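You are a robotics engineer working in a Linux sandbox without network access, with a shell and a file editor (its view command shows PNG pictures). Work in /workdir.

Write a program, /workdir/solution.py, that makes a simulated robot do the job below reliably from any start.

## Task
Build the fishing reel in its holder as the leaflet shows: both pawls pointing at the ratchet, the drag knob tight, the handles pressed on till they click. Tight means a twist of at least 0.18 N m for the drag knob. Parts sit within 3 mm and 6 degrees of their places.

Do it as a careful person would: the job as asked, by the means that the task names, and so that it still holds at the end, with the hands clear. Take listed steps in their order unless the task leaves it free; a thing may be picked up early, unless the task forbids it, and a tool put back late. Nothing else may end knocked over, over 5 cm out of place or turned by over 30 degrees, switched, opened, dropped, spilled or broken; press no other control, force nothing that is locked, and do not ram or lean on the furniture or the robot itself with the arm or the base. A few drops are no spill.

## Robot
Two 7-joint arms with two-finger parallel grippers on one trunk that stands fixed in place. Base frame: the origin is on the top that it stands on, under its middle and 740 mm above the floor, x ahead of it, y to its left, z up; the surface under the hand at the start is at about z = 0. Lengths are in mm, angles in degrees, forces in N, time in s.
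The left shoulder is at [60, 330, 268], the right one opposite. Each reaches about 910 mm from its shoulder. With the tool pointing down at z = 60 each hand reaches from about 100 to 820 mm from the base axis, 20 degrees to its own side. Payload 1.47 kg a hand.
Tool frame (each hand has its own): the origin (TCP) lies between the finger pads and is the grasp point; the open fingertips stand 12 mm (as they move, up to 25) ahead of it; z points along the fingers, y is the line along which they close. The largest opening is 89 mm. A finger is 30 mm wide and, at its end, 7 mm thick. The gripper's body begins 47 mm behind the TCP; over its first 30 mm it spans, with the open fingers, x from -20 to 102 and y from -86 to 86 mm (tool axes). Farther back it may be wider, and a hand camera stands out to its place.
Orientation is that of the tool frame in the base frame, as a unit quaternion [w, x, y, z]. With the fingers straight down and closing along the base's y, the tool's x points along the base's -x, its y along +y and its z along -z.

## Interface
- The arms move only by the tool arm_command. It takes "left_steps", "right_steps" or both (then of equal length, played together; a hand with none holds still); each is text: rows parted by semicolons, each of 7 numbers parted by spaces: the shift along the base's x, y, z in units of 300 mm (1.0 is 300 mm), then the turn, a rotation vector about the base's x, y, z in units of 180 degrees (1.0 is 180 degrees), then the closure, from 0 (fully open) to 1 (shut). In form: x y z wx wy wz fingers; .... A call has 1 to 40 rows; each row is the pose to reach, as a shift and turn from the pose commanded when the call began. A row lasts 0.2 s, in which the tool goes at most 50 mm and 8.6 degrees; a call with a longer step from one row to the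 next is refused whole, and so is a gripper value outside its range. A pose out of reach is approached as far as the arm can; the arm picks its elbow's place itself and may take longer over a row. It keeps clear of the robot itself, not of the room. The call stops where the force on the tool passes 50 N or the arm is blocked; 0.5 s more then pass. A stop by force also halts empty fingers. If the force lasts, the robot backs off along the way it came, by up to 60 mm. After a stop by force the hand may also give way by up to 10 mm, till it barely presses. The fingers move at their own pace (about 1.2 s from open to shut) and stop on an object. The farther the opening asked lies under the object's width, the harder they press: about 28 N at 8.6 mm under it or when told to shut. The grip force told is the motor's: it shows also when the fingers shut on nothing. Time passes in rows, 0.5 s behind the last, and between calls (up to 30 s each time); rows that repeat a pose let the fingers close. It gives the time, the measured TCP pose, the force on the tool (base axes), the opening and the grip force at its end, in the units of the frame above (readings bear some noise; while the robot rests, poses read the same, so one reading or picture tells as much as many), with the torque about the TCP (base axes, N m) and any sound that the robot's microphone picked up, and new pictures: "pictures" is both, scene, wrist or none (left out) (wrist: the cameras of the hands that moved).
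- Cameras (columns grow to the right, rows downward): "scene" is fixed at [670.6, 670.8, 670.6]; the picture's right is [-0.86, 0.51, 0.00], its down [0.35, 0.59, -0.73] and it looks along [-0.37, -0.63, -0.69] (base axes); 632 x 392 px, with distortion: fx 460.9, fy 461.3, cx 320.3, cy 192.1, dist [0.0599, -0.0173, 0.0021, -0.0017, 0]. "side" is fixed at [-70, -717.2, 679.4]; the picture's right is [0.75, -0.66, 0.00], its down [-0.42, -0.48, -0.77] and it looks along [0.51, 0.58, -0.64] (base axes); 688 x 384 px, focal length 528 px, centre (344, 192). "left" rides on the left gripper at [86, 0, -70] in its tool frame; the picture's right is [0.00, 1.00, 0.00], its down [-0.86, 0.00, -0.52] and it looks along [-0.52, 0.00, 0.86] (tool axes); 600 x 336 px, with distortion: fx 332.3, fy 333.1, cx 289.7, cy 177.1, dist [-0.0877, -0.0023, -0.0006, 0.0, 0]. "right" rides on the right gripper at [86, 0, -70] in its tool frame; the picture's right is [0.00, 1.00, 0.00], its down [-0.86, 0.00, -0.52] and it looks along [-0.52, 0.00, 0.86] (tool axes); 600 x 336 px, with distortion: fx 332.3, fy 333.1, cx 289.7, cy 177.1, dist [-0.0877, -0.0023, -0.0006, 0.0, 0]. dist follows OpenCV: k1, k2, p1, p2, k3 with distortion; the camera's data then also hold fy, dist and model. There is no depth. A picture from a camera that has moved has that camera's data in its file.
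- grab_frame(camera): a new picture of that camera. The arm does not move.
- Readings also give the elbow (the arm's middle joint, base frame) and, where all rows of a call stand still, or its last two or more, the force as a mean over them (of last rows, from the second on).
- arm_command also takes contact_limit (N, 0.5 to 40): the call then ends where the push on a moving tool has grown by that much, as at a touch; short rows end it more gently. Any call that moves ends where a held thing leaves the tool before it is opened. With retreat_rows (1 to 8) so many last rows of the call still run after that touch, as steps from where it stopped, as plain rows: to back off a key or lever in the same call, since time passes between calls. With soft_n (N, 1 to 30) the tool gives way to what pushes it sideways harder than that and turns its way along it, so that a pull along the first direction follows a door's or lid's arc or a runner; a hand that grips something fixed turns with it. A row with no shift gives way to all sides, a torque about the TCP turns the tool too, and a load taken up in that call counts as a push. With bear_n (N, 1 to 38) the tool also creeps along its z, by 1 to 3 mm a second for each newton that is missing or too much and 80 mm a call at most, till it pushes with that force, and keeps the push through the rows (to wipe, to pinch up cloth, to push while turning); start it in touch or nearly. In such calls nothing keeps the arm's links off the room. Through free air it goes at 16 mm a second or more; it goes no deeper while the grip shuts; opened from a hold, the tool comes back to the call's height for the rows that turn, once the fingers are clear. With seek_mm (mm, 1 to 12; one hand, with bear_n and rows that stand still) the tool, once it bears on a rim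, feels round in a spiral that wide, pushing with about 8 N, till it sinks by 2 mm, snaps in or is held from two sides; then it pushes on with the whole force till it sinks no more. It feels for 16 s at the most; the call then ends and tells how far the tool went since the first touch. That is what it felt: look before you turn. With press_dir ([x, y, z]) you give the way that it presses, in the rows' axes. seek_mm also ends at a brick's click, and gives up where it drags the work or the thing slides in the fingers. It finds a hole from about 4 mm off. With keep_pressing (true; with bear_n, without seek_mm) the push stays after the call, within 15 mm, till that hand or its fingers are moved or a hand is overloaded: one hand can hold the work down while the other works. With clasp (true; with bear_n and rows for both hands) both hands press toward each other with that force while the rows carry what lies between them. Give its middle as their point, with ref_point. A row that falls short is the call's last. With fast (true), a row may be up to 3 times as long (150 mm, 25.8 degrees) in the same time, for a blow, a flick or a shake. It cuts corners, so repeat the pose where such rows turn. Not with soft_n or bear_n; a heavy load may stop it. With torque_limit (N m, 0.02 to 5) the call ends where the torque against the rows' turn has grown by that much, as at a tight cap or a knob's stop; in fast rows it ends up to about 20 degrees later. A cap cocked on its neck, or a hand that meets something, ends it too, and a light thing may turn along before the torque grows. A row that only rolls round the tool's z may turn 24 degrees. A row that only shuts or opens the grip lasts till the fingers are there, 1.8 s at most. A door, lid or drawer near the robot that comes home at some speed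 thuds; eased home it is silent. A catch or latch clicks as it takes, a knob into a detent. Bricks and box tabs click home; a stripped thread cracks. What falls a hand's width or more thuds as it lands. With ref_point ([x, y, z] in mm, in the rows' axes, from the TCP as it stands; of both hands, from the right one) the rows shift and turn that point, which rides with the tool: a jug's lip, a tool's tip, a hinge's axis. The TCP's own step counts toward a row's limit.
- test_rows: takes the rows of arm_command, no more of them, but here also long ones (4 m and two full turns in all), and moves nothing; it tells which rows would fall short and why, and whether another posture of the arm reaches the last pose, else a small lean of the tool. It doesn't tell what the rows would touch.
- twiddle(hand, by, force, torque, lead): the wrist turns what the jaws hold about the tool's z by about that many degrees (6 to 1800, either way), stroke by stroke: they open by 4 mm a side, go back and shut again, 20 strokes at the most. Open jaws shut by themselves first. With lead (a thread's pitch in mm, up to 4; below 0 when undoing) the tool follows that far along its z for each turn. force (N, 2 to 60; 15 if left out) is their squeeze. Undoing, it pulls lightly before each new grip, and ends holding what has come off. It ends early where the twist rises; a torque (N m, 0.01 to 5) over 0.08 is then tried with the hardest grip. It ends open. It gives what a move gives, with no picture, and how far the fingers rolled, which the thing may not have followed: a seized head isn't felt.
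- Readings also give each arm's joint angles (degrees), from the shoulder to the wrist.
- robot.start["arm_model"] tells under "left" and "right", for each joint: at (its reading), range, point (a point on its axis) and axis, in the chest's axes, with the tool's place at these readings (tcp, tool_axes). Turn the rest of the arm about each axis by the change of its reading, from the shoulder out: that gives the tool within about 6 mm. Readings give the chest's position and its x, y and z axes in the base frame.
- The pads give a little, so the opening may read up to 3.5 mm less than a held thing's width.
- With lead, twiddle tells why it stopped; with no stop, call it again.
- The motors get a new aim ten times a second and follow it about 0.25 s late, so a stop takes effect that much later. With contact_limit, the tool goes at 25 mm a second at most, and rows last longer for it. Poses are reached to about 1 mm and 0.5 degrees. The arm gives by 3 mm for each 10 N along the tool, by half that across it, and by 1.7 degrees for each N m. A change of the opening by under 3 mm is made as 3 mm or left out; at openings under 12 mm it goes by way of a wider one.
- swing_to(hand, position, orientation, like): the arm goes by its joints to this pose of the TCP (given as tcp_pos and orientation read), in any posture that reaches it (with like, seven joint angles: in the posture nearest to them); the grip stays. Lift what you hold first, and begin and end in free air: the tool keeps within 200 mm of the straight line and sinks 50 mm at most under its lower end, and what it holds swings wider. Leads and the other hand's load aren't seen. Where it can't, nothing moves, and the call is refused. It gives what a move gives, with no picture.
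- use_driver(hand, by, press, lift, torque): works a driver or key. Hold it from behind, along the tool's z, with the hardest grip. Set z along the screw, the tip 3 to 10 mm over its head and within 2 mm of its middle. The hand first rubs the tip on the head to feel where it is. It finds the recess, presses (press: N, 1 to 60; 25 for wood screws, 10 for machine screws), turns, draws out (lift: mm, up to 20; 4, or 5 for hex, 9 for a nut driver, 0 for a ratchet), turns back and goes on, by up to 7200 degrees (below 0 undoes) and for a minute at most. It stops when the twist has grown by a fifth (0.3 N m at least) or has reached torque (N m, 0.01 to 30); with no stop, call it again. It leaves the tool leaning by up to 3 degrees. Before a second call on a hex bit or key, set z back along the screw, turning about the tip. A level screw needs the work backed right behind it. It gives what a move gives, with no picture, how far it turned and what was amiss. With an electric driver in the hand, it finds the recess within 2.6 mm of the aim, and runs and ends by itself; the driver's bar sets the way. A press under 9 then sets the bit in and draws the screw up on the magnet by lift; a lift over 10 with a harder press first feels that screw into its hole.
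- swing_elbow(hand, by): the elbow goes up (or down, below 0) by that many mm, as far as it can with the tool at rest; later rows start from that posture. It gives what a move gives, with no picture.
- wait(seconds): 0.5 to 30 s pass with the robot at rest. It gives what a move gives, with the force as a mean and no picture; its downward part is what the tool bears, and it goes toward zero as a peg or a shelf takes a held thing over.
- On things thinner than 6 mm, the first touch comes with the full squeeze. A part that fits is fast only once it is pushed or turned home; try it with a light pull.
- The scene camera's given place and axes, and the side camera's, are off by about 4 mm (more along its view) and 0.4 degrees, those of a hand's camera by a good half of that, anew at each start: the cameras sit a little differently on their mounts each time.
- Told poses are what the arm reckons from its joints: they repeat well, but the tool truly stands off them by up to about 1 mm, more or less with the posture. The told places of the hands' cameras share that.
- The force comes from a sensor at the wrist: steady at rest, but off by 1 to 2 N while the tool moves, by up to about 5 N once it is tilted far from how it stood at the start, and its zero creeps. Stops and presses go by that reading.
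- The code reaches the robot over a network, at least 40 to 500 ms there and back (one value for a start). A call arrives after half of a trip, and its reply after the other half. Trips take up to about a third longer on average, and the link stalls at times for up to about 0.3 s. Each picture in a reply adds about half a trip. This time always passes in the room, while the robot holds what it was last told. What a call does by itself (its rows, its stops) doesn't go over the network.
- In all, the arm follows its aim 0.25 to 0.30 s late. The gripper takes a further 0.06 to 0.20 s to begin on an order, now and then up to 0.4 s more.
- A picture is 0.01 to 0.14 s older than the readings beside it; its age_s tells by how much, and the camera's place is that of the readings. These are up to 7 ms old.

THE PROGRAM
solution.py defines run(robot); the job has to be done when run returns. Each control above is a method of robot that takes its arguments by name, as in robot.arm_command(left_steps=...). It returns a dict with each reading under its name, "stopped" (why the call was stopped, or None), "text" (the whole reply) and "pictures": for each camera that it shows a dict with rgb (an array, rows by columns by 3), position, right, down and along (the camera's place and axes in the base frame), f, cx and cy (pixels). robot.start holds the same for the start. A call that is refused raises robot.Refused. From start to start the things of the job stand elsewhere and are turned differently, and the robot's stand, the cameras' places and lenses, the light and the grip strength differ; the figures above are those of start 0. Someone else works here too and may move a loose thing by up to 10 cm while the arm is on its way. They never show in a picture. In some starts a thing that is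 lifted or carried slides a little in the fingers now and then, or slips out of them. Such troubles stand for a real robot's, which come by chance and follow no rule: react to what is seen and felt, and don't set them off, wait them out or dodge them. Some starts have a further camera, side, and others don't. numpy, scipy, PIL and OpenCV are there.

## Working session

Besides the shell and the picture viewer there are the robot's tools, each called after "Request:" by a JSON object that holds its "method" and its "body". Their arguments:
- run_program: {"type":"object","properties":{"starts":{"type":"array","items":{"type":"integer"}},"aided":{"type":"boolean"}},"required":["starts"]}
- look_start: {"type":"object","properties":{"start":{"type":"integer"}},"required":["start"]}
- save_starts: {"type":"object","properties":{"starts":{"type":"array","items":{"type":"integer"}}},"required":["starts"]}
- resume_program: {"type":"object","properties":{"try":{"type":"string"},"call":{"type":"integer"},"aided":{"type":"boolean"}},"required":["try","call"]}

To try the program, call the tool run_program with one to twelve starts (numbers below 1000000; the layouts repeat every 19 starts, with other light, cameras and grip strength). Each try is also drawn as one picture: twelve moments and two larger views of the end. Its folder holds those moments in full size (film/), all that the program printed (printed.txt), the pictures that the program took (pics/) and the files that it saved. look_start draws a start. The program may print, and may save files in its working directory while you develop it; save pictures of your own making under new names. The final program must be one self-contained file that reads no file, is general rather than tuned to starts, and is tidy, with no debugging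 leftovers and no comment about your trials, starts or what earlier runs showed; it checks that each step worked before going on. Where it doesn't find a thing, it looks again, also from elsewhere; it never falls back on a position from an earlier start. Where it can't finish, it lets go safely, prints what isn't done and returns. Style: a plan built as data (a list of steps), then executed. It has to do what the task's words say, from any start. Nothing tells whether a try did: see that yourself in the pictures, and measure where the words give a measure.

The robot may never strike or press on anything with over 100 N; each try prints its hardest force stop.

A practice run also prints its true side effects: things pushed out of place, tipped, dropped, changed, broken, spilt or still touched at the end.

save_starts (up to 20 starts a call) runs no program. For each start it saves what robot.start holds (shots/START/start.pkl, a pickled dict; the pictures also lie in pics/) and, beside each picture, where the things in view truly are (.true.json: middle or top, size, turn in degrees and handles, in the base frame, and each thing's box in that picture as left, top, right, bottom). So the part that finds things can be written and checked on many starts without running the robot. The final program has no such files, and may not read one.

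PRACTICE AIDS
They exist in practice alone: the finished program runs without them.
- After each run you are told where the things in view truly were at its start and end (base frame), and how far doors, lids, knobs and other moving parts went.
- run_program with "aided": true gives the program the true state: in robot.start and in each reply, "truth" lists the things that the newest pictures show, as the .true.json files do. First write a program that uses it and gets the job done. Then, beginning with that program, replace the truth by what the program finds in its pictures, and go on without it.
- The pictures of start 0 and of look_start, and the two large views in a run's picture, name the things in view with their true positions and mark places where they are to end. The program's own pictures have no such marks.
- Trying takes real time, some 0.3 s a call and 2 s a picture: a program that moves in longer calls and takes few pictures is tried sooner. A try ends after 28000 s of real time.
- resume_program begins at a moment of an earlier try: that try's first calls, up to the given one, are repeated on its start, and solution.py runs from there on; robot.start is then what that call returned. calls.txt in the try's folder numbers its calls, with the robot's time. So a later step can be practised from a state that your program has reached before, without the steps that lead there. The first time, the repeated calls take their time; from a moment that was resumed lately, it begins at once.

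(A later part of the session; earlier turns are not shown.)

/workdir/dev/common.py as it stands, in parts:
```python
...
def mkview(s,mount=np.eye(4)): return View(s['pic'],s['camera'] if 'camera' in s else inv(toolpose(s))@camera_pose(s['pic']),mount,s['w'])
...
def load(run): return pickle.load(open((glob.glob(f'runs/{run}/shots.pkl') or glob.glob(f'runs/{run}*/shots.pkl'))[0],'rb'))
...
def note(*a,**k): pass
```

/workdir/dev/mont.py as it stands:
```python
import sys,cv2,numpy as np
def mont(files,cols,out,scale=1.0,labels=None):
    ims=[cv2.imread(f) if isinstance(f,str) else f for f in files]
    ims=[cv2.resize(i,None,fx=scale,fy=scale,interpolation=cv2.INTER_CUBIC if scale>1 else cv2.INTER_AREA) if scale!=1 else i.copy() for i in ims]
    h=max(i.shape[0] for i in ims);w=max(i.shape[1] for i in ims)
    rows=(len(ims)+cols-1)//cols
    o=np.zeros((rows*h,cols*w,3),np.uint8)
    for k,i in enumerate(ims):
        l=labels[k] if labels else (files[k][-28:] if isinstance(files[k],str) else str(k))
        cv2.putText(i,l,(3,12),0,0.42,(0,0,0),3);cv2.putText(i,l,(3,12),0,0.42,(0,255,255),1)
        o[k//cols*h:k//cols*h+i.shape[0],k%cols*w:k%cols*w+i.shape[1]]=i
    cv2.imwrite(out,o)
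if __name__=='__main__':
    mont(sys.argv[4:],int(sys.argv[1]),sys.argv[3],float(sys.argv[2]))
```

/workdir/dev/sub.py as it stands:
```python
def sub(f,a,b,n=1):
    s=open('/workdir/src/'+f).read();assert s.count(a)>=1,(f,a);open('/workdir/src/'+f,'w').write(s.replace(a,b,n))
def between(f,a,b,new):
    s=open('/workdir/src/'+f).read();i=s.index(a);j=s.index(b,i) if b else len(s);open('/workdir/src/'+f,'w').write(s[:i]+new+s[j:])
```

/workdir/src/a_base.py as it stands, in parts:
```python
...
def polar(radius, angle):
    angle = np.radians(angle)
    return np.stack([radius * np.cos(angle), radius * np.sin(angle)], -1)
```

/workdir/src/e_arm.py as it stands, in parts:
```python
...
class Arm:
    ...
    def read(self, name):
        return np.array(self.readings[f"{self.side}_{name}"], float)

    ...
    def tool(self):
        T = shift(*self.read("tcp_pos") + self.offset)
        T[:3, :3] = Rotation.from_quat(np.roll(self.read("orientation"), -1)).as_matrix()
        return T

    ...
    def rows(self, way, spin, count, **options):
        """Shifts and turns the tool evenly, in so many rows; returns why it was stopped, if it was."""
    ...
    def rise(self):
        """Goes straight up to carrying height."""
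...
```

```bash
cd /workdir && cat src/f_job.py
```

```text
# ---------------------------------------------------------------- finding and moving parts

SURVEY = [(450, 300, 0, -31), (340, 430, 90, -31), (310, 330, 0, -10), (210, 120, -20, -31), (330, 40, -90, -31)]
CALIBRATION = [(240, -70, 0), (240, 100, 0), (360, 100, -31), (240, 10, -31), (240, 10, 8)]
SPARE = 8       # by so much the fingers stand wider than a part before they take it and after they let go


@dataclass
class Way:
    """How a part is carried: the tool's pose on it, the pose that it is to get, and the postures over both ends."""
    arm: Arm
    part: Thing
    grasp: np.ndarray
    goal: np.ndarray
    start: np.ndarray
    end: np.ndarray


def upright(part):
    return tilt_of(part.pose) < 20


def axis_of(part):
    """The heading from a lying part's bottom to its top."""
    return np.degrees(np.arctan2(part.pose[1, 2], part.pose[0, 2]))


def leaning(point, head, lean, width, inset=None):
    """The leaning tool with the low corners of its fingertips at a point's height, inset mm past it."""
    side = np.sign(lean)
    inset = 85 / max(abs(lean), 6) if inset is None else inset
    return flat(*point, head) @ pointing((side * inset, 0, 0), 0, lean) @ shift(-15 * side, 0, -fingertip(width))


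def grasps(part, leans=(0,)):
    """Tool poses on a part, in its own frame: across its axis, and straight down or at other leans."""
    kind = part.kind
    if not upright(part):
        point = np.r_[part.middle[:2], part.middle[2] - kind.width / 2 + 2]
        return [inv(part.pose) @ leaning(point, axis_of(part) + head, lean, kind.width)
                for head in (0, 180) for lean in leans]
    heads, tips = kind.heads, kind.tips
    if any(leans) and kind.round_from:
        heads, tips = range(0, 360, 15), kind.round_from
    return [leaning((0, 0, tips), head, lean, kind.width) for head in heads for lean in leans]


def grasps_to_stand(part):
    """Tool poses on a lying part that lean so far over its top end that it can be stood up."""
    point = np.r_[part.middle[:2] + polar(6, axis_of(part)), part.middle[2] - part.kind.width / 2 + 2]
    return [inv(part.pose) @ leaning(point, axis_of(part) + 180, lean, part.kind.width, 0) for lean in (-58, -50, -65)]


class Bench:
    """The two arms at the table: they find parts and carry them about."""

    def __init__(self, robot):
        self.robot = robot
        self.readings = dict(robot.start)
        self.room = Room()
        self.arms = [Arm(robot, side, self.readings, self.room) for side in ("left", "right")]
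        self.arms[0].other, self.arms[1].other = self.arms[::-1]
        self.surveys = 0

    def busy_first(self):
        return sorted(self.arms, key=lambda arm: arm.idle)

    def survey(self):
        """Looks over the whole table, each time from somewhat different places, and notes what lies there."""
        room, views = self.room, []
        aside = 20 * np.sin(2.0 * self.surveys)
        self.surveys += 1
        for arm in self.busy_first():
            arm.rise()
            arm.grip(FULL_WIDTH)
            for x, y, head, lean in SURVEY:
                arm.go(pointing((x + abs(aside), (y + aside) * arm.outward, 330), (head + aside) * arm.outward, lean))
                views.append(arm.look())
                views[-1].leave_out(room.body + room.reel[1:])
        chart = room.chart = Chart(views)

        def search(kind, yaws, near=(350, 0), reach=620):
            thing, score = chart.search(kind, [flat(*near, 0, yaw) for yaw in yaws], int(reach / chart.CELL))
            note("chart", kind.name, thing.pose[:2, 3], yaw_of(thing.pose), score)
            if score < 0.45:
                return []
            chart.leave_out([thing], 3)
            return [thing]

        room.furniture = room.furniture or (search(LEAFLET, range(-24, 25, 2), (620, 0), 300)
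                                            + [Thing(WALL, shift(chart.far_edge))])
        room.reel = room.reel or search(HOLDER, range(-20, 21, 2))
        chart.leave_out(room.furniture + room.reel, 3)
        fitted = [thing.kind for thing in room.reel]
        room.loose = []
        room.glimpsed = [thing for kind in (FRAME, SPOOL, BOARD) if kind not in fitted
                         for thing in search(kind, [0] if kind is SPOOL else range(0, kind.period, 6))]
        room.glimpsed += [Thing(STRANGER, shift(*speck)) for speck in chart.specks()
                          if speck[0] > -20 and abs(speck[1]) < 560]
        note("specks", [thing.pose[:2, 3] for thing in room.glimpsed], chart.far_edge)

    def view_of(self, point, distance, heads=range(0, 360, 30), leans=(-10, -31, 10, 28), arms=None):
        """A picture of a point, by whichever hand gets there more easily, and that hand; None if neither does."""
        tools = [eyeing(point, distance, head, lean) for lean in leans for head in heads]
        options = []
        for arm in arms or self.arms:
            joints, costs = arm.postures(tools, FULL_WIDTH)
            costs += 40 * (np.arange(len(tools)) // len(heads)) + 30 * arm.idle + norm(point - arm.chain.shoulder) / 10
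            options += zip(costs, [arm] * len(tools), tools, joints)
        for cost, arm, tool, joints in sorted(options, key=lambda option: option[0])[:4]:
            if cost < np.inf:
                arm.rise()
                arm.grip(FULL_WIDTH)
                try:
                    arm.go(tool, joints)
                except NoWay:
                    continue
                return arm.look()
        return None

    def inspect(self, glimpse):
        """Takes a close look at something glimpsed, and at small things round it."""
        room = self.room
        view = self.view_of(glimpse.middle, 240)
        near = [glimpse] + [thing for thing in room.glimpsed if thing.kind is STRANGER and thing is not glimpse
                            and view and norm(view.project(thing.middle) - view.centre) < 130]
        for thing in near:
            room.glimpsed.remove(thing)
            found = None
            if view:
                view.leave_out([other for other in room.things if other.kind not in (STRANGER, WALL)])
                found = recognise(view, thing.middle, ALIKE[thing.kind])
            if found or not view or view.sample(view.foreign, view.project(thing.middle)[None, None]) > 0.5:
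                room.loose.append(found or Thing(STRANGER, thing.pose))
            if found and found.kind is BOARD:
                for peg in PEGS:
                    washers = [Thing(kind, found.pose @ peg) for kind in (CORK, BRASS)]
                    scores = [settle(view, washer) for washer in washers]
                    note("peg", scores)
                    if max(scores) > 0.35:
                        room.loose.append(washers[np.argmax(scores)])

    def find(self, kind):
        """A loose part of that kind."""
        room = self.room
        hints = [kind] + [BOARD] * (kind in (CORK, BRASS)) + [hint for hint in ALIKE if kind in ALIKE[hint]]
        for again in range(3):
            if again:
                self.survey()
            while True:
                for thing in room.loose:
                    if thing.kind is kind:
                        return thing
                glimpses = [thing for thing in room.glimpsed if thing.kind in hints]
                if not glimpses:
                    break
                self.inspect(min(glimpses, key=lambda thing: (hints.index(thing.kind), norm(thing.middle - (300, 0, 0)))))
        raise Trouble(f"no {kind.name} is to be seen")

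    def way(self, part, holds, goals):
        """The easiest way to bring a part to one of the goals with one of the grasps, or None."""
        width = part.kind.width + SPARE
        options = []
        for arm in self.arms:
            starts, costs = arm.postures([part.pose @ grasp for grasp in holds], width, [part])
            costs += norm(part.middle - arm.chain.shoulder) / 5
            picks = [i for i in np.argsort(costs)[:max(200 // len(goals), 4)] if costs[i] < np.inf]
            pairs = [(i, goal) for i in picks for goal in goals]
            if pairs:
                ends, more = arm.postures([goal @ holds[i] for i, goal in pairs], width, [part])
                options += [(costs[i] + cost + abs(end[6] - starts[i, 6]) / 20, Way(arm, part, holds[i], goal, starts[i], end))
                            for (i, goal), end, cost in zip(pairs, ends, more) if cost < np.inf]
        return min(options, key=lambda option: option[0])[1] if options else None

    def way_for(self, part, goals):
        """The way to one of the goals if the part stands, or to a free spot where it is to stand if it lies."""
        if upright(part):
            return self.way(part, grasps(part), goals)
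        spots = self.room.free_spots(part.middle, part)
        return self.way(part, grasps_to_stand(part), [flat(*spot, yaw) for spot in spots for yaw in range(0, 360, 30)])

    def fetch(self, kind, goals):
        """Takes a part that can go to one of the goals; it is stood up or put somewhere handier first if need be."""
        for _ in range(4):
            part = self.find(kind)
            way = self.way_for(part, goals)
            ready = way and upright(part)
            way = way or self.way_aside(part, goals)
            self.pick(way)
            if ready:
                return way
            self.set_down(way)
        raise Trouble(f"the {kind.name} could not be made ready")

    def way_aside(self, part, goals):
        """A way to a free spot from which the part can be taken further."""
        lies = part.pose
        places = []
        for spot in self.room.free_spots((part.middle + self.room.reel[0].middle) / 2, part)[:3]:
            for yaw in range(0, 360, 45):
                part.pose = flat(*spot, yaw) @ shift(*-lies[:2, 3]) @ lies
                places += [part.pose] if self.way_for(part, goals[::3]) else []
        part.pose = lies
        for leans in ((0,), (0, -15, 15), (-25, 25, -35, 35, -50)):
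            way = places and self.way(part, grasps(part, leans), places)
            if way:
                return way
        self.room.loose.remove(part)
        raise Trouble(f"the {part.kind.name} is out of reach")

    def pick(self, way):
        arm, part, room = way.arm, way.part, self.room
        arm.rise()
        arm.grip(part.kind.width + SPARE)
        arm.go(part.pose @ way.grasp, way.start)
        room.loose.remove(part)
        for height in (40, 6):
            view = arm.look()
            share = settle(view, part, room.reel, (7, 5, 3, 2, 1.5, 1.5))
            note("pick look", part, share)
            if share < 0.25:
                raise Trouble(f"the {part.kind.name} is no longer where it was")
            if arm.slide(shift(z=height) @ part.pose @ way.grasp, 5, contact_limit=4):
                raise Trouble(f"the fingers met something over the {part.kind.name}")
        arm.slide(part.pose @ way.grasp, 1.5, contact_limit=3)
        short = norm((inv(arm.tool) @ part.pose @ way.grasp)[:3, 3])
        if short > 2.5:
            raise Trouble(f"the fingers met something beside the {part.kind.name}")
        arm.grip(0)
        note("gripped", arm.read("width"), short, arm.read("ft_force"))
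        if abs(arm.read("width") - part.kind.width) > 2.5:
            arm.grip(part.kind.width + SPARE)
            raise Trouble(f"the {part.kind.name} is not in the fingers as it should be")
        in_hand = inv(arm.tool) @ part.pose
        arm.load, arm.in_hand = part, shift(y=-apply(in_hand, part.shape.middle)[1]) @ in_hand
        arm.snapped = False
        arm.rise()
        self.watch_load(arm, arm.look())

    def watch_load(self, arm, view):
        """Notes how the part sits in the fingers now: nearly as before, unless it has clearly slid or turned."""
        part, turns = arm.load, bool(arm.load.kind.period)
        slid = Thing(part.kind, part.pose)
        share = fit([view], [part], (0.7, 0.5, 0.2, 0, 0, 2 * turns), self.room.reel, view.tool, (3, 2, 1.5, 1.5))
        better = fit([view], [slid], (1, 0.5, 2, 0.3, 3, 5 * turns), self.room.reel, view.tool, (9, 7, 5, 3, 2, 1.5, 1.5))
        note("load", part, share, better, *[np.r_[(inv(view.tool) @ p.pose - arm.in_hand)[:3, 3], rotvec(inv(view.tool) @ p.pose @ inv(arm.in_hand))[1:]].round(1) for p in (part, slid)])
        if better > share + 0.08:
            part.pose = slid.pose
        arm.in_hand = inv(view.tool) @ part.pose

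    def set_down(self, way):
        """Puts the part that is held on the table, if the spot is still bare."""
        arm, part, room = way.arm, way.part, self.room
        arm.go(way.goal @ way.grasp, way.end)
        view = arm.look()
        self.watch_load(arm, view)
        view.leave_out([part], 5)
        spot = shift(*apply(way.goal, part.shape.middle)[:2])
        patch = Thing(Kind("patch", Shape(Turned([(part.shape.radius + 18, 0), (part.shape.radius + 18, 1)]))), spot)
        cover = cv2.morphologyEx(view.silhouette(patch) * view.free * (view.foreign > 0.7), cv2.MORPH_OPEN, disc(4))
        if cover.any():
            room.glimpsed.append(Thing(STRANGER, shift(*view.on_level(np.argwhere(cover).mean(0)[::-1], 0))))
            raise Trouble(f"something lies where the {part.kind.name} was to be put down")
        for height, pace in ((5, 5), (-3, 1)):
            if arm.slide(shift(z=height) @ way.goal @ inv(arm.in_hand), pace, contact_limit=2.5):
                break
        note("set down", part, (part.pose @ inv(way.goal))[2, 3])
        room.glimpsed.append(Thing(STRANGER, spot) if part.kind in SMALL else part)
        self.let_go(arm)

    def let_go(self, arm, spare=SPARE):
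        arm.load = None
        arm.grip(arm.read("width") + spare)
        arm.rise()
```

```bash
cd /workdir && cat src/g_plan.py src/z_dev.py
```

```text
# ---------------------------------------------------------------- the steps

class Survey:
    """Finds the holder and the parts."""

    def __str__(self):
        return "look over the table"

    def do(self, bench):
        for arm in bench.arms:
            arm.slide(shift(z=max(350 - arm.aim[2, 3], 0)) @ arm.aim, 40)
        bench.survey()
        if not bench.room.reel:
            raise Trouble("the holder is not to be seen")


class Calibrate:
    """Finds how each camera sits on its hand, from views of the holder."""

    def __str__(self):
        return "measure the cameras on the holder"

    def do(self, bench):
        holder, = bench.room.reel
        top = apply(holder.pose, (0, 0, 16))
        for arm in bench.busy_first():
            views = [bench.view_of(top, distance, [(head - 20) * arm.outward], [lean], [arm])
                     for distance, head, lean in CALIBRATION]
            views = [view for view in views if view]
            share = len(views) > 2 and fit(views, [holder], (5, 5, 0.1, 0, 0, 3), mount=True,
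                                           reaches=(12, 9, 6, 4, 3, 2, 1.5, 1.5))
            note("calibrated", arm.side, len(views), share, holder, views[0].told, views[0].pose)
            if share < 0.35:
                raise Trouble("the holder does not look as it should")
            arm.mount = inv(views[0].told) @ views[0].pose


def last(bench, kind):
    return next(thing for thing in reversed(bench.room.reel) if thing.kind is kind)


def sight_reel(bench, view, load=(), play=0.5):
    """Brings the reel to where a view shows it: first with its holder, then alone, since it has play in there."""
    reel = bench.room.reel
    share = fit([view], reel, (1.5, 1.5, 0.5, 0, 0, 0.5), load)
    note("reel", reel[0], share)
    if reel[1:]:
        inner = fit([view], reel[1:], play * np.array([1, 1, 0, 0, 0, 4]), [reel[0], *load], reaches=(4, 3, 2, 1.5))
        note("frame", inv(reel[0].pose) @ reel[1].pose, inner)
    if share < 0.2:
        raise Trouble("the reel does not look as it should")


def view_reel(bench):
    """A view of the reel from over its middle, with the reel brought to where that shows it."""
    holder = bench.room.reel[0]
    view = bench.view_of(apply(holder.pose, (0, 0, 40)), 215, [yaw_of(holder.pose)], [-12], bench.busy_first()[:1])
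    sight_reel(bench, view)
    return view


PROBES = [(0, 0), (0, 0), *polar(1.0, np.array([0, 180, 90, 270])), *polar(2.0, np.arange(0, 360, 45))]


@dataclass
class Put:
    """Puts a part on its seat, which is given in the frame of the part that bears it."""
    kind: Kind
    on: Kind
    seat: np.ndarray
    lead_in: float          # how far over the seat the part begins to go on
    slack: float = 1.5      # how far over the seat it may stay
    turns_free: bool = True

    def __str__(self):
        return f"put the {self.kind.name} on the {self.on.name}"

    def do(self, bench):
        base = last(bench, self.on)
        yaws = range(0, 360, 15 if self.turns_free else self.kind.period)
        way = bench.fetch(self.kind, [base.pose @ self.seat @ turn(z=yaw) for yaw in yaws])
        arm, part = way.arm, way.part
        seat = inv(base.pose) @ way.goal
        arm.go(way.goal @ way.grasp, way.end)
        bench.watch_load(arm, arm.look())
        self.lower(bench, arm, base, seat)
        bench.let_go(arm, 6)
        bench.room.reel.append(part)
        self.check(bench, part, base, seat)

    def lower(self, bench, arm, base, seat):
        """Aims by the camera and lowers gently; where the part is held up, tries a little to each side."""
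        def tool_at(height, probe=(0, 0)):
            return shift(*arm.aim[:2, :2] @ probe, height) @ base.pose @ seat @ inv(arm.in_hand)

        height = self.lead_in + 6
        for number, probe in enumerate(PROBES):
            on_its_way = height < self.lead_in - 2
            if not on_its_way:
                arm.slide(tool_at(height), 5, contact_limit=4)
                if number < 2:
                    view = arm.look()
                    sight_reel(bench, view, [arm.load], 0.5 if number else 0.03)
                    bench.watch_load(arm, view)
            probe = np.multiply(probe, 0.5 if on_its_way else 1)
            arm.slide(tool_at(height - (2 if number == 0 else 0), probe), 2, contact_limit=4)
            for level, pace in ((self.lead_in - 14, 1.2), (3, 3), (-2.5, 1.2)):
                if 0 < level < height or level < -2:
                    if arm.slide(tool_at(level, probe), pace, contact_limit=min(3 + 2 * number * on_its_way, 12)):
                        break
            height = (inv(base.pose @ seat) @ arm.load.pose)[2, 3]
            note("lowered", self.kind.name, number, probe, height, self.lead_in, arm.read("ft_force"), (inv(base.pose @ seat) @ arm.load.pose)[:2, 3])
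            if height < self.slack:
                return
            height += 1 if height < self.lead_in - 3 else 3
        raise Trouble(f"the {self.kind.name} does not go on")

    def check(self, bench, part, base, seat):
        """Looks whether the part sits as it should; if not, it counts as loose again."""
        room = bench.room
        part.pose = base.pose @ seat @ turn(z=yaw_of(inv(base.pose @ seat) @ part.pose))
        view = view_reel(bench)
        share = fit([view], [part], (0.5, 0.5, 1, 0, 0, 8 * bool(part.kind.period)), room.reel)
        error = inv(base.pose @ seat) @ part.pose
        note("check", part, share, error[:3, 3], yaw_of(error))
        if share < 0.25 or norm(error[:2, 3]) > 2 or error[2, 3] > self.slack + 1 or (
                not self.turns_free and abs(yaw_of(error)) > 3):
            room.reel.remove(part)
            room.loose.append(part)
            raise Trouble(f"the {part.kind.name} does not sit as it should")
        part.pose = base.pose @ seat @ flat(*error[:2, 3], 0, yaw_of(error))


@dataclass
class Tighten:
    """Screws the knob down, stroke by stroke, till it takes the twist."""
    torque: float
    seat: float             # the height on the frame at which the knob comes to bear
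    pitch: float = 1.25
    stroke: float = 225

    def __str__(self):
        return "tighten the drag knob"

    def do(self, bench):
        arm, knob, frame = bench.busy_first()[0], last(bench, KNOB), last(bench, FRAME)
        axis = apply(frame.pose, (0, 0, self.seat + 4 + fingertip(KNOB.width)))
        first = arm.chain.azimuth(axis) + self.stroke / 2
        start = pointing(axis, first + wrap(yaw_of(knob.pose) - first, KNOB.period))
        arm.grip(KNOB.width + 12)
        arm.go(start)
        if arm.slide(start, 4, contact_limit=4):
            raise Trouble("the fingers met something beside the drag knob")
        pace, tight = 15, False
        for stroke in range(20):
            zero = arm.read("wrist_torque")[2]
            arm.grip(0)
            turned = 0
            while turned < self.stroke - 3 and not tight:
                rest = self.stroke - turned if pace > 2 else 3
                stopped = arm.rows((0, 0, -rest / 360 * self.pitch), (0, 0, -rest), np.ceil(rest / pace), torque_limit=0.07 if pace > 2 else 0.3)
                turned = (heading_of(start) - heading_of(arm.aim) + 30) % 360 - 30
                twist = abs(arm.read("wrist_torque")[2] - zero)
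                note("turn", stroke, turned, twist, bool(stopped), arm.read("wrist_torque")[2], arm.read("ft_force"))
                pace = 1.5 if stopped else pace
                tight = twist >= self.torque
            if tight:
                arm.rows((0, 0, 0), (0, 0, 3), 2)
                note("back", arm.read("wrist_torque"))
                break
            arm.grip(KNOB.width + 12)
            arm.rows(start[:3, 3] - arm.aim[:3, 3], (0, 0, turned), np.ceil(turned / 23))
        bench.let_go(arm, 12)
        knob.pose = flat(*apply(frame.pose, (0, 0, self.seat)), heading_of(arm.aim))
        view = view_reel(bench)
        share = fit([view], [knob], (0.3, 0.3, 3, 0, 0, 8), bench.room.reel)
        note("knob", share, (inv(frame.pose) @ knob.pose)[:3, 3])
        if not tight:
            raise Trouble("the drag knob does not get tight")


@dataclass
class Press:
    """Presses the handle that was put on last with shut fingertips till it clicks."""
    most: float = 40

    def __str__(self):
        return "press the handle home"

    def do(self, bench):
        arm, handle = bench.busy_first()[0], last(bench, HANDLE)
        top = apply(handle.pose, (0, 0, HANDLE.shape.height + fingertip(0)))
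        outward = yaw_of(last(bench, SPOOL).pose)
        tools = [pointing(top, outward + head) for head in (0, 180)]
        joints, costs = arm.postures(tools, 0, [handle])
        arm.grip(0)
        arm.go(tools[costs.argmin()], joints[costs.argmin()])
        arm.slide(shift(z=5) @ tools[costs.argmin()], 5, contact_limit=4)
        zero = arm.read("ft_force")[2]
        push = 0
        while not arm.snapped and push < self.most and arm.tool[2, 3] > top[2] - 8:
            arm.rows((0, 0, -1.8), (0, 0, 0), 2)
            push = arm.read("ft_force")[2] - zero
            note("press", arm.tool[2, 3] - top[2], push, arm.snapped)
        arm.rise()
        if not arm.snapped:
            raise Trouble("the handle did not click")


class Clear:
    """Takes the empty hands well away from the reel."""

    def __str__(self):
        return "take the hands clear"

    def do(self, bench):
        for arm in bench.busy_first():
            arm.park()


PLAN = [
    Survey(),
    Calibrate(),
    Put(FRAME, on=HOLDER, seat=flat(0, 0, 16, -90), lead_in=8, turns_free=False),
    Put(RATCHET, on=FRAME, seat=flat(0, 0, 4), lead_in=69),
    Put(PAWL, on=FRAME, seat=flat(32.4, 0, 4, 180), lead_in=14, turns_free=False),
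    Put(PAWL, on=FRAME, seat=flat(-32.4, 0, 4, 0), lead_in=14, turns_free=False),
    Put(CORK, on=FRAME, seat=flat(0, 0, 17), lead_in=56),
    Put(SPOOL, on=FRAME, seat=flat(0, 0, 22), lead_in=51, turns_free=False),
    Put(BRASS, on=FRAME, seat=flat(0, 0, 57), lead_in=16),
    Put(KNOB, on=FRAME, seat=flat(0, 0, 69), lead_in=4, slack=2),
    Tighten(torque=0.25, seat=61),
    Put(HANDLE, on=SPOOL, seat=flat(40, 0, 25), lead_in=12, slack=4),
    Press(),
    Put(HANDLE, on=SPOOL, seat=flat(-40, 0, 25), lead_in=12, slack=4),
    Press(),
    Clear(),
]
ATTEMPTS = 6


def free_hands(bench):
    """Puts down what is held and takes the hands up from the work."""
    for arm in bench.arms:
        arm.rise()
        if arm.load:
            part = arm.load
            rest = shift(z=-apply(part.pose, part.shape.cloud)[:, 2].min()) @ shift(*-part.middle[:2]) @ part.pose
            goals = [flat(*spot, yaw) @ rest for spot in bench.room.free_spots(part.middle, part)
                     for yaw in range(0, 360, 45)]
            grasp = inv(arm.in_hand)
            ends, costs = arm.postures([goal @ grasp for goal in goals], part.kind.width + SPARE)
            if costs.min() == np.inf:
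                raise NoWay(f"there is no place to put the {part.kind.name} down")
            bench.set_down(Way(arm, part, grasp, goals[costs.argmin()], None, ends[costs.argmin()]))


def carry_out(step, bench):
    """Tries a step till it works, each time with empty hands; returns whether it did."""
    for attempt in range(ATTEMPTS):
        try:
            note("STEP", step, attempt)
            free_hands(bench)
            step.do(bench)
            return True
        except (Trouble, bench.robot.Refused) as trouble:
            print(f"{step}: {trouble}")
    return False


def run(robot):
    bench = Bench(robot)
    for number, step in enumerate(PLAN):
        if not carry_out(step, bench):
            carry_out(Clear(), bench)
            print("Not done:", "; ".join(map(str, PLAN[number:])))
            return
    print("The reel is built.")




import pickle, time, traceback, builtins
np.set_printoptions(suppress=True, precision=2, linewidth=250)
_LOG = open("log.txt", "w"); _SH = []; _ST = {}
def _f(a):
    if isinstance(a, Thing): return a.kind.name + _f(a.pose)
    if isinstance(a, np.ndarray) and a.shape == (4, 4): return "[%.2f %.2f %.2f y%.1f t%.1f]" % (*a[:3, 3], yaw_of(a), tilt_of(a))
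    if isinstance(a, (float, np.floating)): return "%.2f" % a
    if isinstance(a, (list, tuple)): return "[" + " ".join(map(_f, a)) + "]"
    return str(a)
def note(*a):
    _LOG.write("%6.1f #%d c%d " % (_ST["r"]["clock"], len(_SH) - 1, _ST["n"]) + " ".join(map(_f, a)) + "\n"); _LOG.flush()
def ranking(tries, scores):
    out = {}
    for t, s in sorted(zip(tries, scores), key=lambda p: -p[1]):
        out.setdefault((t.kind.name, round(tilt_of(t.pose)), int(np.sign(t.pose[:2, 2] @ tries[int(np.argmax(scores))].pose[:2, 2]))), (t, s))
    return list(out.values())[:4]
def print(*a):
    note("PRINT", *a); _ST.setdefault("out", []).append(" ".join(map(str, a))[:110])
_look, _take, _init = Arm.look, Arm.take_reply, Bench.__init__
_View = View.__init__
def _view2(self, picture, *a):
    _ST["pic"] = picture; _View(self, picture, *a)
View.__init__ = _view2
def _look2(self):
    v = _look(self); _ST["n"] += 1; r = self.readings; s = self.side
    _SH.append(dict(side=s, pic=_ST["pic"], camera=self.camera, p=r[s + "_tcp_pos"], q=r[s + "_orientation"], w=r[s + "_width"], J=r[s + "_joint angles"], mount=self.mount, clock=r["clock"],
                    load=self.load and (self.load.kind.name, self.load.pose), things=[(t.kind.name, t.pose) for t in self.room.things], reel=[(t.kind.name, t.pose) for t in self.room.reel]))
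    return v
def _take2(self, reply):
    _ST["n"] += 1; _ST["r"] = reply
    extra = {k: v for k, v in reply.items() if not k.startswith(("left", "right", "chest", "stopped", "head")) and k not in ("text", "clock", "pictures", "truth", "stopped")}
    if extra or (reply["stopped"] and "as was asked" not in reply["stopped"] and "amount asked" not in reply["stopped"]): note("reply", self.side, reply["stopped"], extra, reply[self.side + "_tcp_pos"])
    return _take(self, reply)
Arm.look, Arm.take_reply = _look2, _take2
_run = run
def run(robot):
    _ST.update(r=robot.start, n=0)
    try: _run(robot)
    except Exception:
        note(traceback.format_exc()); print(traceback.format_exc()[-105:])
    finally:
        pickle.dump(_SH, open("shots.pkl", "wb")); builtins.print("\n".join(_ST.get("out", [])[-5:]))
```

```bash
cd /workdir && ls runs | tail -15 && grep -h "press " runs/020_start7/log.txt | head -14 && grep -h -E "turn |back|knob " runs/020_start7/log.txt | tail -22 | cut -c1-170; cat dev/common.py dev/why.sh; head -30 dev/t9.py; cat dev/t5.py
```

```text
018_start17
019_start8
020_start0
020_start10
020_start12
020_start15
020_start16
020_start18
020_start3
020_start4
020_start6
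020_start7
020_start8
020_start9
021_start16
 919.7 #101 c518 STEP press the handle home 0
 929.8 #101 c522 press 2.85 0.10 False
 931.0 #101 c523 press 1.15 -0.10 False
 932.2 #101 c524 press 0.75 1.30 False
 933.4 #101 c525 press 0.65 5.20 False
 934.5 #101 c526 press 0.55 8.80 False
 935.7 #101 c527 press 0.55 10.40 False
 936.9 #101 c528 press 0.45 13.50 False
 938.1 #101 c529 press 0.15 16.20 False
 939.3 #101 c530 press 0.05 17.50 False
 940.4 #101 c531 press -0.15 20.90 False
 941.6 #101 c532 press -0.15 24.40 False
 942.8 #101 c533 press -0.15 26.20 False
 944.0 #101 c534 press -0.15 29.90 False
 653.6 #87 c390 lowered drag knob 0 [0 0] -0.35 4 [ 0.1 -0.2  0.8] [0.18 0.33]
 661.1 #88 c396 STEP tighten the drag knob 0
 677.5 #88 c401 turn 0 225.00 0.03 False 0.04 [-0.6  2.4  0.6]
 689.8 #88 c405 turn 1 225.00 0.03 False 0.03 [-1.1  2.6  0.9]
 701.8 #88 c409 turn 2 225.00 0.03 False 0.03 [-0.8  3.1  0.8]
 713.3 #88 c413 turn 3 225.00 0.00 False 0.01 [-1.   0.6  0.8]
 725.3 #88 c417 turn 4 225.00 0.04 False 0.03 [-2.4  1.4  1. ]
 735.4 #88 c421 turn 5 225.00 0.03 False 0.03 [-1.9  1.7  0.5]
 747.3 #88 c425 turn 6 225.00 0.03 False 0.03 [-2.5  2.2  1. ]
 758.9 #88 c429 turn 7 225.00 0.02 False 0.02 [-2.4  1.1  0.9]
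 770.7 #88 c433 turn 8 225.00 0.04 False 0.03 [-1.9  1.8  1. ]
 780.4 #88 c437 turn 9 123.26 0.07 True -0.08 [-1.2  0.3  0.4]
 781.6 #88 c438 turn 9 126.26 0.10 False 0.09 [-0.7 -0.3  0.5]
 782.8 #88 c439 turn 9 129.26 0.06 False 0.05 [ 0.  -0.4  0.9]
 783.9 #88 c440 turn 9 132.26 0.13 False 0.12 [-0.1 -0.2  0.8]
 785.1 #88 c441 turn 9 135.26 0.13 False 0.12 [-0.4 -0.7  0.9]
 786.3 #88 c442 turn 9 138.26 0.17 False 0.16 [-0.4  0.   0.8]
 787.5 #88 c443 turn 9 141.26 0.21 False 0.20 [-0.2 -0.3  0.9]
 788.7 #88 c444 turn 9 144.26 0.23 False 0.22 [-0.5 -0.6  1. ]
 789.9 #88 c445 turn 9 147.26 0.27 False 0.26 [-0.1 -0.3  0.9]
 791.0 #88 c446 back [ 0.07 -0.04 -0.06]
 798.3 #89 c452 knob 0.80 [-0.33 -0.1  61.56]
import pickle,time,json,glob,sys
sys.path.insert(0,'dev')
from mont import mont
exec(''.join(open(f).read() for f in sorted(glob.glob('src/[a-y]_*.py'))))
np.set_printoptions(suppress=True,precision=2,linewidth=170)
def toolpose(s):
    q=s['q'];T=shift(*s['p']);T[:3,:3]=Rotation.from_quat([*q[1:],q[0]]).as_matrix();return T
def mkview(s,mount=np.eye(4)): return View(s['pic'],s['camera'] if 'camera' in s else inv(toolpose(s))@camera_pose(s['pic']),mount,s['w'])
def draw(v,things,fixed=(),scale=4,pad=14,crop=True,mask=False):
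    im=cv2.resize(v.image[...,::-1].astype(np.uint8),None,fx=scale,fy=scale,interpolation=cv2.INTER_CUBIC);U=[np.zeros((0,2))]
    for t in things:
        P,_=v.edges(t,[*things,*fixed]);uv=v.project(apply(t.pose,P));U.append(uv)
        for u in uv: cv2.circle(im,tuple(np.round((u+.5)*scale-.5).astype(int)),1 if scale>2 else 0,(0,255,0),-1)
    if mask:
        cs,_=cv2.findContours(cv2.resize(v.free,None,fx=scale,fy=scale),cv2.RETR_LIST,cv2.CHAIN_APPROX_SIMPLE);cv2.drawContours(im,cs,-1,(255,255,0),1)
    U=np.vstack(U)
    if not crop or not len(U): return im
    lo=np.maximum((U.min(0)-pad)*scale,0).astype(int);hi=((U.max(0)+pad)*scale).astype(int)
    return im[lo[1]:hi[1],lo[0]:hi[0]]
def load(run): return pickle.load(open((glob.glob(f'runs/{run}/shots.pkl') or glob.glob(f'runs/{run}*/shots.pkl'))[0],'rb'))
def vismask(v,t,others):
    P,_=t.shape.edges(apply(inv(t.pose),v.eye));Q,_=v.edges(t,[t,*others])
    s=set(map(tuple,Q));return np.array([tuple(p) in s for p in P])
def refine(sets,build,par,sig,reaches=(6,4,3,2,2,1.5,1.5),verbose=True,viewsig=0):
    """sets: list of (views, mount or None); build(q,i)->things"""
    par=dict(par);sig=dict(sig)
    for i,(V,m) in enumerate(sets):
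        if m is None:
            for k in range(6): par.setdefault(f'm{i}_{k}',0);sig[f'm{i}_{k}']=2.5 if k<3 else .25
        if viewsig:
            for j in range(len(V)):
                for c in range(3): par[f'v{i}_{j}_{c}']=0;sig[f'v{i}_{j}_{c}']=viewsig
    keys=list(sig);x0=np.array([par[k] for k in keys],float);x=x0.copy();S=np.array([sig[k] for k in keys],float)
    def setup(x,only=None):
        q=dict(par);q.update(zip(keys,x));out=[]
        for i,(V,m) in enumerate(sets):
            th=build(q,i);M=nudge([q[f'm{i}_{k}'] for k in range(6)]) if m is None else m
            for j,v in enumerate(V):
                v.pose=shift(*[q.get(f'v{i}_{j}_{c}',0) for c in range(3)])@v.told@M;out+=[(v,t,[o for o in th if o is not t]) for t in th]
        return q,out
    for reach in reaches:
        q,L=setup(x);obs=[]
        for v,t,o in L:
            k=vismask(v,t,o);P,Tn=t.shape.edges(apply(inv(t.pose),v.eye))
            obs.append((k,*v.snap(apply(t.pose,P[k]),Tn[k]@t.pose[:3,:3].T,reach)) if k.any() else None)
        def res(x):
            q,L=setup(x);return np.concatenate([((v.project(apply(t.pose,t.shape.edges(apply(inv(t.pose),v.eye))[0][o[0]]))-o[1])*o[2]).sum(1) for (v,t,_),o in zip(L,obs) if o])
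        r=res(x);g=np.concatenate([o[3] for o in obs if o]);J=[]
        for i in range(len(x)):
            try: J.append((res(x+1e-5*np.eye(len(x))[i])-r)/1e-5)
            except IndexError: J.append(-(res(x-1e-5*np.eye(len(x))[i])-r)/1e-5)
        J=np.array(J).T;dx=np.zeros(len(x))
        for it in range(8):
            e=r+J@dx;w=g/(1+(e/(0.25*reach))**2)
            H=J.T@(J*w[:,None])+np.diag(1/S**2);dx=np.linalg.solve(H,-J.T@(w*r)-(x-x0)/S**2)
        x=x+dx
    q,L=setup(x);sd=np.sqrt(np.diag(inv(H)))
    if verbose:
        print('n',len(r),'met',np.mean(g*np.exp(-.5*(e/.7)**2)).round(2),'med',np.median(np.abs(e[g>.5])).round(3))
        print('  '+', '.join('%s %.2f(%.2f)'%(k,a,b) for k,a,b in zip(keys,x,sd) if k[0]!='v' or verbose>1))
    return q,L
def note(*a,**k): pass
#!/bin/bash
# why.sh run before [max]
grep -v "chart \|specks\| reel holder\| frame \[" runs/$1/log.txt | grep -B${2:-4} -m${3:-2} "PRINT" | cut -c1-${4:-200}
exec(open('dev/common.py').read())
KK={k.name:k for k in (HOLDER,LEAFLET,BOARD,STRANGER,FRAME,RATCHET,PAWL,CORK,SPOOL,BRASS,KNOB,HANDLE,TRUNK,COLUMN,WALL)}
def bench_at(k,s):
    class R: start=pickle.load(open(f'shots/{k}/start.pkl','rb'))
    b=Bench(R);room=b.room
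    for n,p in s['things'][3:]: room.furniture.append(Thing(KK[n],p))
    return b
if __name__=='__main__':
  for k,i,pt in ((4,25,(-87.89,-104.57,16)),(0,25,(-78.59,-251.61,16))):
    s=load(f'013_start{k}')[i];b=bench_at(k,s);print(s['J'],s['p'])
    for arm in b.arms:
        tools=[eyeing(np.array(pt),240,h,l) for l in (-10,-31,10,28) for h in range(0,360,30)]
        J,c=arm.postures(tools,FULL_WIDTH);print(arm.side,c.min(),J[c.argmin()])
exec(open('dev/common.py').read())
def note(*a): pass
import os;DBG=os.environ.get('DBG')
K={'reel frame':FRAME,'brass ratchet':RATCHET,'steel pawl':PAWL,'cork washer':CORK,'reel spool':SPOOL,'brass washer':BRASS,'drag knob':KNOB,'reel handle':HANDLE,'peg board':BOARD,'fishing reel leaflet':LEAFLET}
for k in map(int,sys.argv[1:]):
    S=load(f'011_start{k}' if k!=1 else '011_start1/../011_start1');T={}
    for s in S:
        for t in s['truth']: T[(t['name'],tuple(t['centre']))]=t
    class R: start=pickle.load(open(f'shots/{k}/start.pkl','rb'))
    b=Bench(R);room=b.room;V=[mkview(s) for s in S[:8]]
    for v in V: v.leave_out(room.body)
    c=room.chart=Chart(V)
    room.reel=[c.search(HOLDER,[flat(350,0)],250)[0]];room.furniture=[c.search(LEAFLET,[flat(620,0,0,y) for y in range(-24,25,2)],120)[0],Thing(WALL,shift(c.far_edge))]
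    for t in T.values():
        kd=K.get(t['name'])
        if kd in(None,LEAFLET): continue
        P=flat(*t['centre'][:2],t['foot_top_z'][0] if not t['tilt'] else 0,t['yaw'])
        if kd is FRAME: P=P@shift(0,14)
        if kd is PAWL: P=P@shift(-4)
        if t['tilt']: P=P@list(HANDLE.rests(360))[1][0]
        room.loose.append(Thing(kd,P))
    out=[];t0=time.time()
    for st in PLAN:
        if not isinstance(st,Put): continue
        p=[t for t in room.loose if t.kind is st.kind][0];base=last(b,st.on)
        goals=[base.pose@st.seat@turn(z=y) for y in range(0,360,15 if st.turns_free else st.kind.period)]
        w=b.way_for(p,goals);tag=''
        if not w:
            try: w=b.way_aside(p,goals);tag='ASIDE'
            except Trouble: out.append(f'{st.kind.name} NONE {p.middle}');room.reel.append(Thing(st.kind,goals[0]));continue
        a=w.arm;rs=[]
        for j0,j1 in((a.parked,w.start),(w.start,w.end)):
            b.readings[a.side+'_joint angles']=j0;a.opening=p.kind.width+8
            try: rs.append(str(len(a.route(j1))))
            except Trouble:
                rs.append('X')
                if DBG:
                    print(k,st.kind.name,p.middle,np.round(j0),np.round(j1),a.gap(np.array([j0,j1]),a.opening))
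                    for n in a.stops_by(j0):
                        for f in a.stops_by(j1):
                            stops=n+f+[j1];path=np.vstack([np.linspace(x,y,30) for x,y in zip([j0]+stops,stops)]);g=a.gap(path,a.opening);i=g.argmin()
                            cc,r=a.chain.balls(path[i][None],a.opening);w_=min(((t.gap(cc[:,5:])-r[5:]).min(),t.kind.name,int((t.gap(cc[:,5:])-r[5:]).argmin())+5) for t in room.things)
                            print('   ',len(n),len(f),i,g.min().round(),w_[0].round(),w_[1:],path[i].round())
        out.append(f'{st.kind.name[:3]}:{w.arm.side[0]}{"F"*int(abs(w.start[4])>110)}{oddness(w.start):.0f}/{"F"*int(abs(w.end[4])>110)}{oddness(w.end):.0f}r{"".join(rs)}{tag+("%.0f"%(180-tilt_of(p.pose@w.grasp)) if tag else "")}');room.loose.remove(p);room.reel.append(Thing(st.kind,goals[0]))
    print(k,round(c.far_edge),' '.join(out),round(time.time()-t0))
```

```bash
cd /workdir && cp -r src src_020 && cat dev/sub.py && cat > /tmp/e1.py <<'EOF'
exec(open('dev/sub.py').read())
# press
between('src/g_plan.py','        zero = arm.read("ft_force")[2]\n        push = 0','        arm.rise()\n        if not arm.snapped','''        zero = arm.read("ft_force")
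        for number in range(45):
            *aside, push = arm.read("ft_force") - zero
            note("press", arm.tool[2, 3] - top[2], push, aside, arm.snapped)
            if arm.snapped or arm.tool[2, 3] < top[2] - 8:
                break
            wiggle = polar(3, 100 * number) * (push > 18)
            if arm.rows((*0.45 * (aside - wiggle) * (push > 2), -1.8 * (push < self.most)), (0, 0, 0), 2):
                break
''')
sub('src/g_plan.py','''    """Presses the handle that was put on last with shut fingertips till it clicks."""
    most: float = 40''','''    """Presses the handle that was put on last till it clicks: with shut fingertips that give way to the sides."""
    most: float = 38''')
EOF
python3 /tmp/e1.py; sed -n '/^class Press/,/^class Clear/p' src/g_plan.py; cut -c1-150 runs/021_start16/printed.txt | head -40
```

```text
def sub(f,a,b,n=1):
    s=open('/workdir/src/'+f).read();assert s.count(a)>=1,(f,a);open('/workdir/src/'+f,'w').write(s.replace(a,b,n))
def between(f,a,b,new):
    s=open('/workdir/src/'+f).read();i=s.index(a);j=s.index(b,i) if b else len(s);open('/workdir/src/'+f,'w').write(s[:i]+new+s[j:])
class Press:
    """Presses the handle that was put on last with shut fingertips till it clicks."""
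    most: float = 40

    def __str__(self):
        return "press the handle home"

    def do(self, bench):
        arm, handle = bench.busy_first()[0], last(bench, HANDLE)
        top = apply(handle.pose, (0, 0, HANDLE.shape.height + fingertip(0)))
        outward = yaw_of(last(bench, SPOOL).pose)
        tools = [pointing(top, outward + head) for head in (0, 180)]
        joints, costs = arm.postures(tools, 0, [handle])
        arm.grip(0)
        arm.go(tools[costs.argmin()], joints[costs.argmin()])
        arm.slide(shift(z=5) @ tools[costs.argmin()], 5, contact_limit=4)
        zero = arm.read("ft_force")[2]
        push = 0
        while not arm.snapped and push < self.most and arm.tool[2, 3] > top[2] - 8:
            arm.rows((0, 0, -1.8), (0, 0, 0), 2)
            push = arm.read("ft_force")[2] - zero
            note("press", arm.tool[2, 3] - top[2], push, arm.snapped)
        arm.rise()
        if not arm.snapped:
            raise Trouble("the handle did not click")


class Clear:Traceback (most recent call last):
  File "/tmp/e1.py", line 3, in <module>
    between('src/g_plan.py','        zero = arm.read("ft_force")[2]\n        push = 0','        arm.rise()\n        if not arm.snapped','''        zero = arm.read("ft_force")
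    ~~~~~~~^^^^^^^^^^^^^^^^^^^^^^^^^^^^^^^^^^^^^^^^^^^^^^^^^^^^^^^^^^^^^^^^^^^^^^^^^^^^^^^^^^^^^^^^^^^^^^^^^^^^^^^^^^^^^^^^^^^^^^^^^^^^^^^^^^^^^^^^^^^^^^^^^^^^^^^^^^^^^^^^^^^
            for number in range(45):
            ^^^^^^^^^^^^^^^^^^^^^^^^
    ...<6 lines>...
                    break
                    ^^^^^
    ''')
    ^^^^
  File "<string>", line 4, in between
FileNotFoundError: [Errno 2] No such file or directory: '/workdir/src/src/g_plan.py'
```

```bash
cd /workdir && cat solution.py | head -50; grep -n "recognise" runs/020_start4/log.txt | cut -c1-260 | head -5; grep -n "recognise" runs/020_start10/log.txt | cut -c1-330 | tail -8
```

```text
import numpy as np
def run(robot):
    side='right';L=open('log.txt','w');r=robot.start
    p0=np.array(r[side+'_tcp_pos']);L.write(f"{p0} {r[side+'_width']} {r['left_tcp_pos']} {r[side+'_orientation']}\n")
    def go(tag,*rows,**kw):
        r=robot.arm_command(**{side+'_steps':';'.join('%f %f %f 0 0 0 1'%tuple(np.array(d)/300) for d in rows)},**kw)
        L.write(f"{tag} {(np.array(r[side+'_tcp_pos'])-p0).round(1)} F{r[side+'_ft_force']} T{r[side+'_wrist_torque']} {r.get('heard','')}\n");L.flush()
        return r
    for i in range(14):
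        r=go('down',(0,0,-.9),(0,0,-1.8))
        if r[side+'_ft_force'][2]>22: break
    for rad in (0.7,1.5,2.5):
        for d in ((rad,0),(-2*rad,0),(rad,rad),(0,-2*rad),(0,rad)):
            r=go(f'side{rad}',(d[0]/2,d[1]/2,0),(*d,0),(*d,0))
            if 'heard' in r: return
38: 117.8 #20 c83 recognise [257.5 142.5  36.4] [[frame[259.80 139.18 0.00 y134.0 t0.0] 0.53]] 0.84
39: 117.8 #20 c83 recognise [387.5  231.47  16.  ] [[pawl[383.71 227.43 0.00 y46.3 t0.0] 0.78]] 0.85
366:1118.5 #141 c698 recognise [ 434.21 -277.81   16.  ] [[handle[441.07 -265.73 7.73 y-124.1 t88.0] 0.67] [handle[426.87 -286.57 7.73 y55.5 t88.0] 0.53]] 0.85
368:1124.3 #142 c702 recognise [411.11 258.17  16.  ] [[pawl[409.34 259.21 0.00 y-68.1 t0.0] 0.34]] 0.79
371:1132.1 #143 c707 recognise [ 291.8  -348.45   16.  ] [[handle[284.07 -356.75 7.73 y43.1 t88.0] 0.56] [handle[303.76 -340.27 7.73 y-142.8 t88.0] 0.43]] 0.83
374:1140.6 #144 c712 recognise [ 182.39 -458.37   16.  ] [] 0.18
375:1140.6 #144 c712 recognise [ 247.76 -528.53   16.  ] [] 0.00
376:1140.6 #144 c712 recognise [ 208.82 -492.06   16.  ] [] 0.11
380:1152.1 #145 c718 recognise [723.7  452.59  16.  ] [[cork washer[717.08 450.46 0.00 y0.0 t0.0] 0.34] [drag knob[714.30 450.58 0.00 y32.9 t0.0] 0.30] [ratchet[713.40 450.63 0.00 y6.7 t0.0] 0.13]] 0.89
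381:1152.1 #145 c718 recognise [671.87 514.1   16.  ] [[drag knob[664.10 511.07 0.00 y11.1 t0.0] 0.28] [cork washer[662.90 514.89 0.00 y0.0 t0.0] 0.27] [ratchet[662.21 512.55 0.00 y9.2 t0.0] 0.13]] 0.89
```

```bash
cd /workdir && sed -i "s#'src/g_plan.py'#'g_plan.py'#" /tmp/e1.py && python3 /tmp/e1.py; cut -c1-150 runs/021_start16/log.txt | head -30; cat > /tmp/v1.py <<'EOF'
exec(open('dev/t9.py').read().split("if __name__")[0])
S=load('020_start10')
ims=[]
for i in (142,145,146):
    if i<len(S):
        v=mkview(S[i],S[i]['mount']);ims.append(v.image[...,::-1].astype(np.uint8))
S=load('020_start7')
for i in (30,50,89):
    v=mkview(S[i],S[i]['mount']);ims.append(v.image[...,::-1].astype(np.uint8))
mont(ims,3,'/tmp/m.png',1)
EOF
python3 /tmp/v1.py
```

```text
[372.8 -89.5 118.6] 0.0 [148.7, 570.0, 329.8] [0.001, 0.716, 0.698, 0.0]
down [-0.4 -0.4 -1.9] F[0.3, 0.0, 0.2] T[-0.01, 0.04, -0.02] 
down [-0.2 -0.1 -4. ] F[-0.1, -0.1, 0.5] T[-0.03, 0.01, -0.01] 
down [ 0.  0. -4.] F[-0.1, -0.2, 2.4] T[0.0, 0.01, -0.01] 
down [ 0.6  0.2 -4. ] F[-1.4, -1.5, 7.2] T[-0.06, 0.07, -0.01] 
down [ 0.8  0.2 -4.1] F[-2.1, -1.9, 10.9] T[-0.08, 0.12, -0.01] 
down [ 0.9  0.2 -4.2] F[-2.9, -2.2, 12.7] T[-0.1, 0.13, -0.02] 
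down [ 1.1  0.5 -4.4] F[-4.0, -3.1, 16.9] T[-0.15, 0.18, -0.01] 
down [ 2.2  1.1 -4.7] F[-4.3, -3.1, 19.9] T[-0.13, 0.17, -0.02] 
down [ 2.5  1.2 -4.8] F[-5.6, -4.2, 22.9] T[-0.18, 0.24, -0.01] 
side0.7 [ 2.7  1.3 -4.8] F[-5.2, -4.2, 23.0] T[-0.16, 0.23, -0.01] 
side0.7 [ 2.6  1.3 -4.8] F[-3.4, -4.4, 22.3] T[-0.16, 0.17, 0.0] 
side0.7 [ 2.7  1.4 -4.8] F[-4.5, -5.6, 23.0] T[-0.23, 0.21, 0.01] 
side0.7 [ 2.7  1.3 -4.8] F[-4.4, -3.2, 22.3] T[-0.16, 0.21, -0.01] 
side0.7 [ 2.7  1.  -4.7] F[-4.3, -3.3, 22.2] T[-0.15, 0.19, -0.02] 
side1.5 [ 2.9  1.  -4.7] F[-5.6, -4.3, 23.3] T[-0.2, 0.25, -0.01] 
side1.5 [ 2.3  1.1 -4.7] F[-1.6, -4.2, 21.5] T[-0.21, 0.12, -0.01] 
side1.5 [ 2.2  1.1 -5.5] F[-4.8, -8.5, 23.7] T[-0.3, 0.15, 0.0] snap
```

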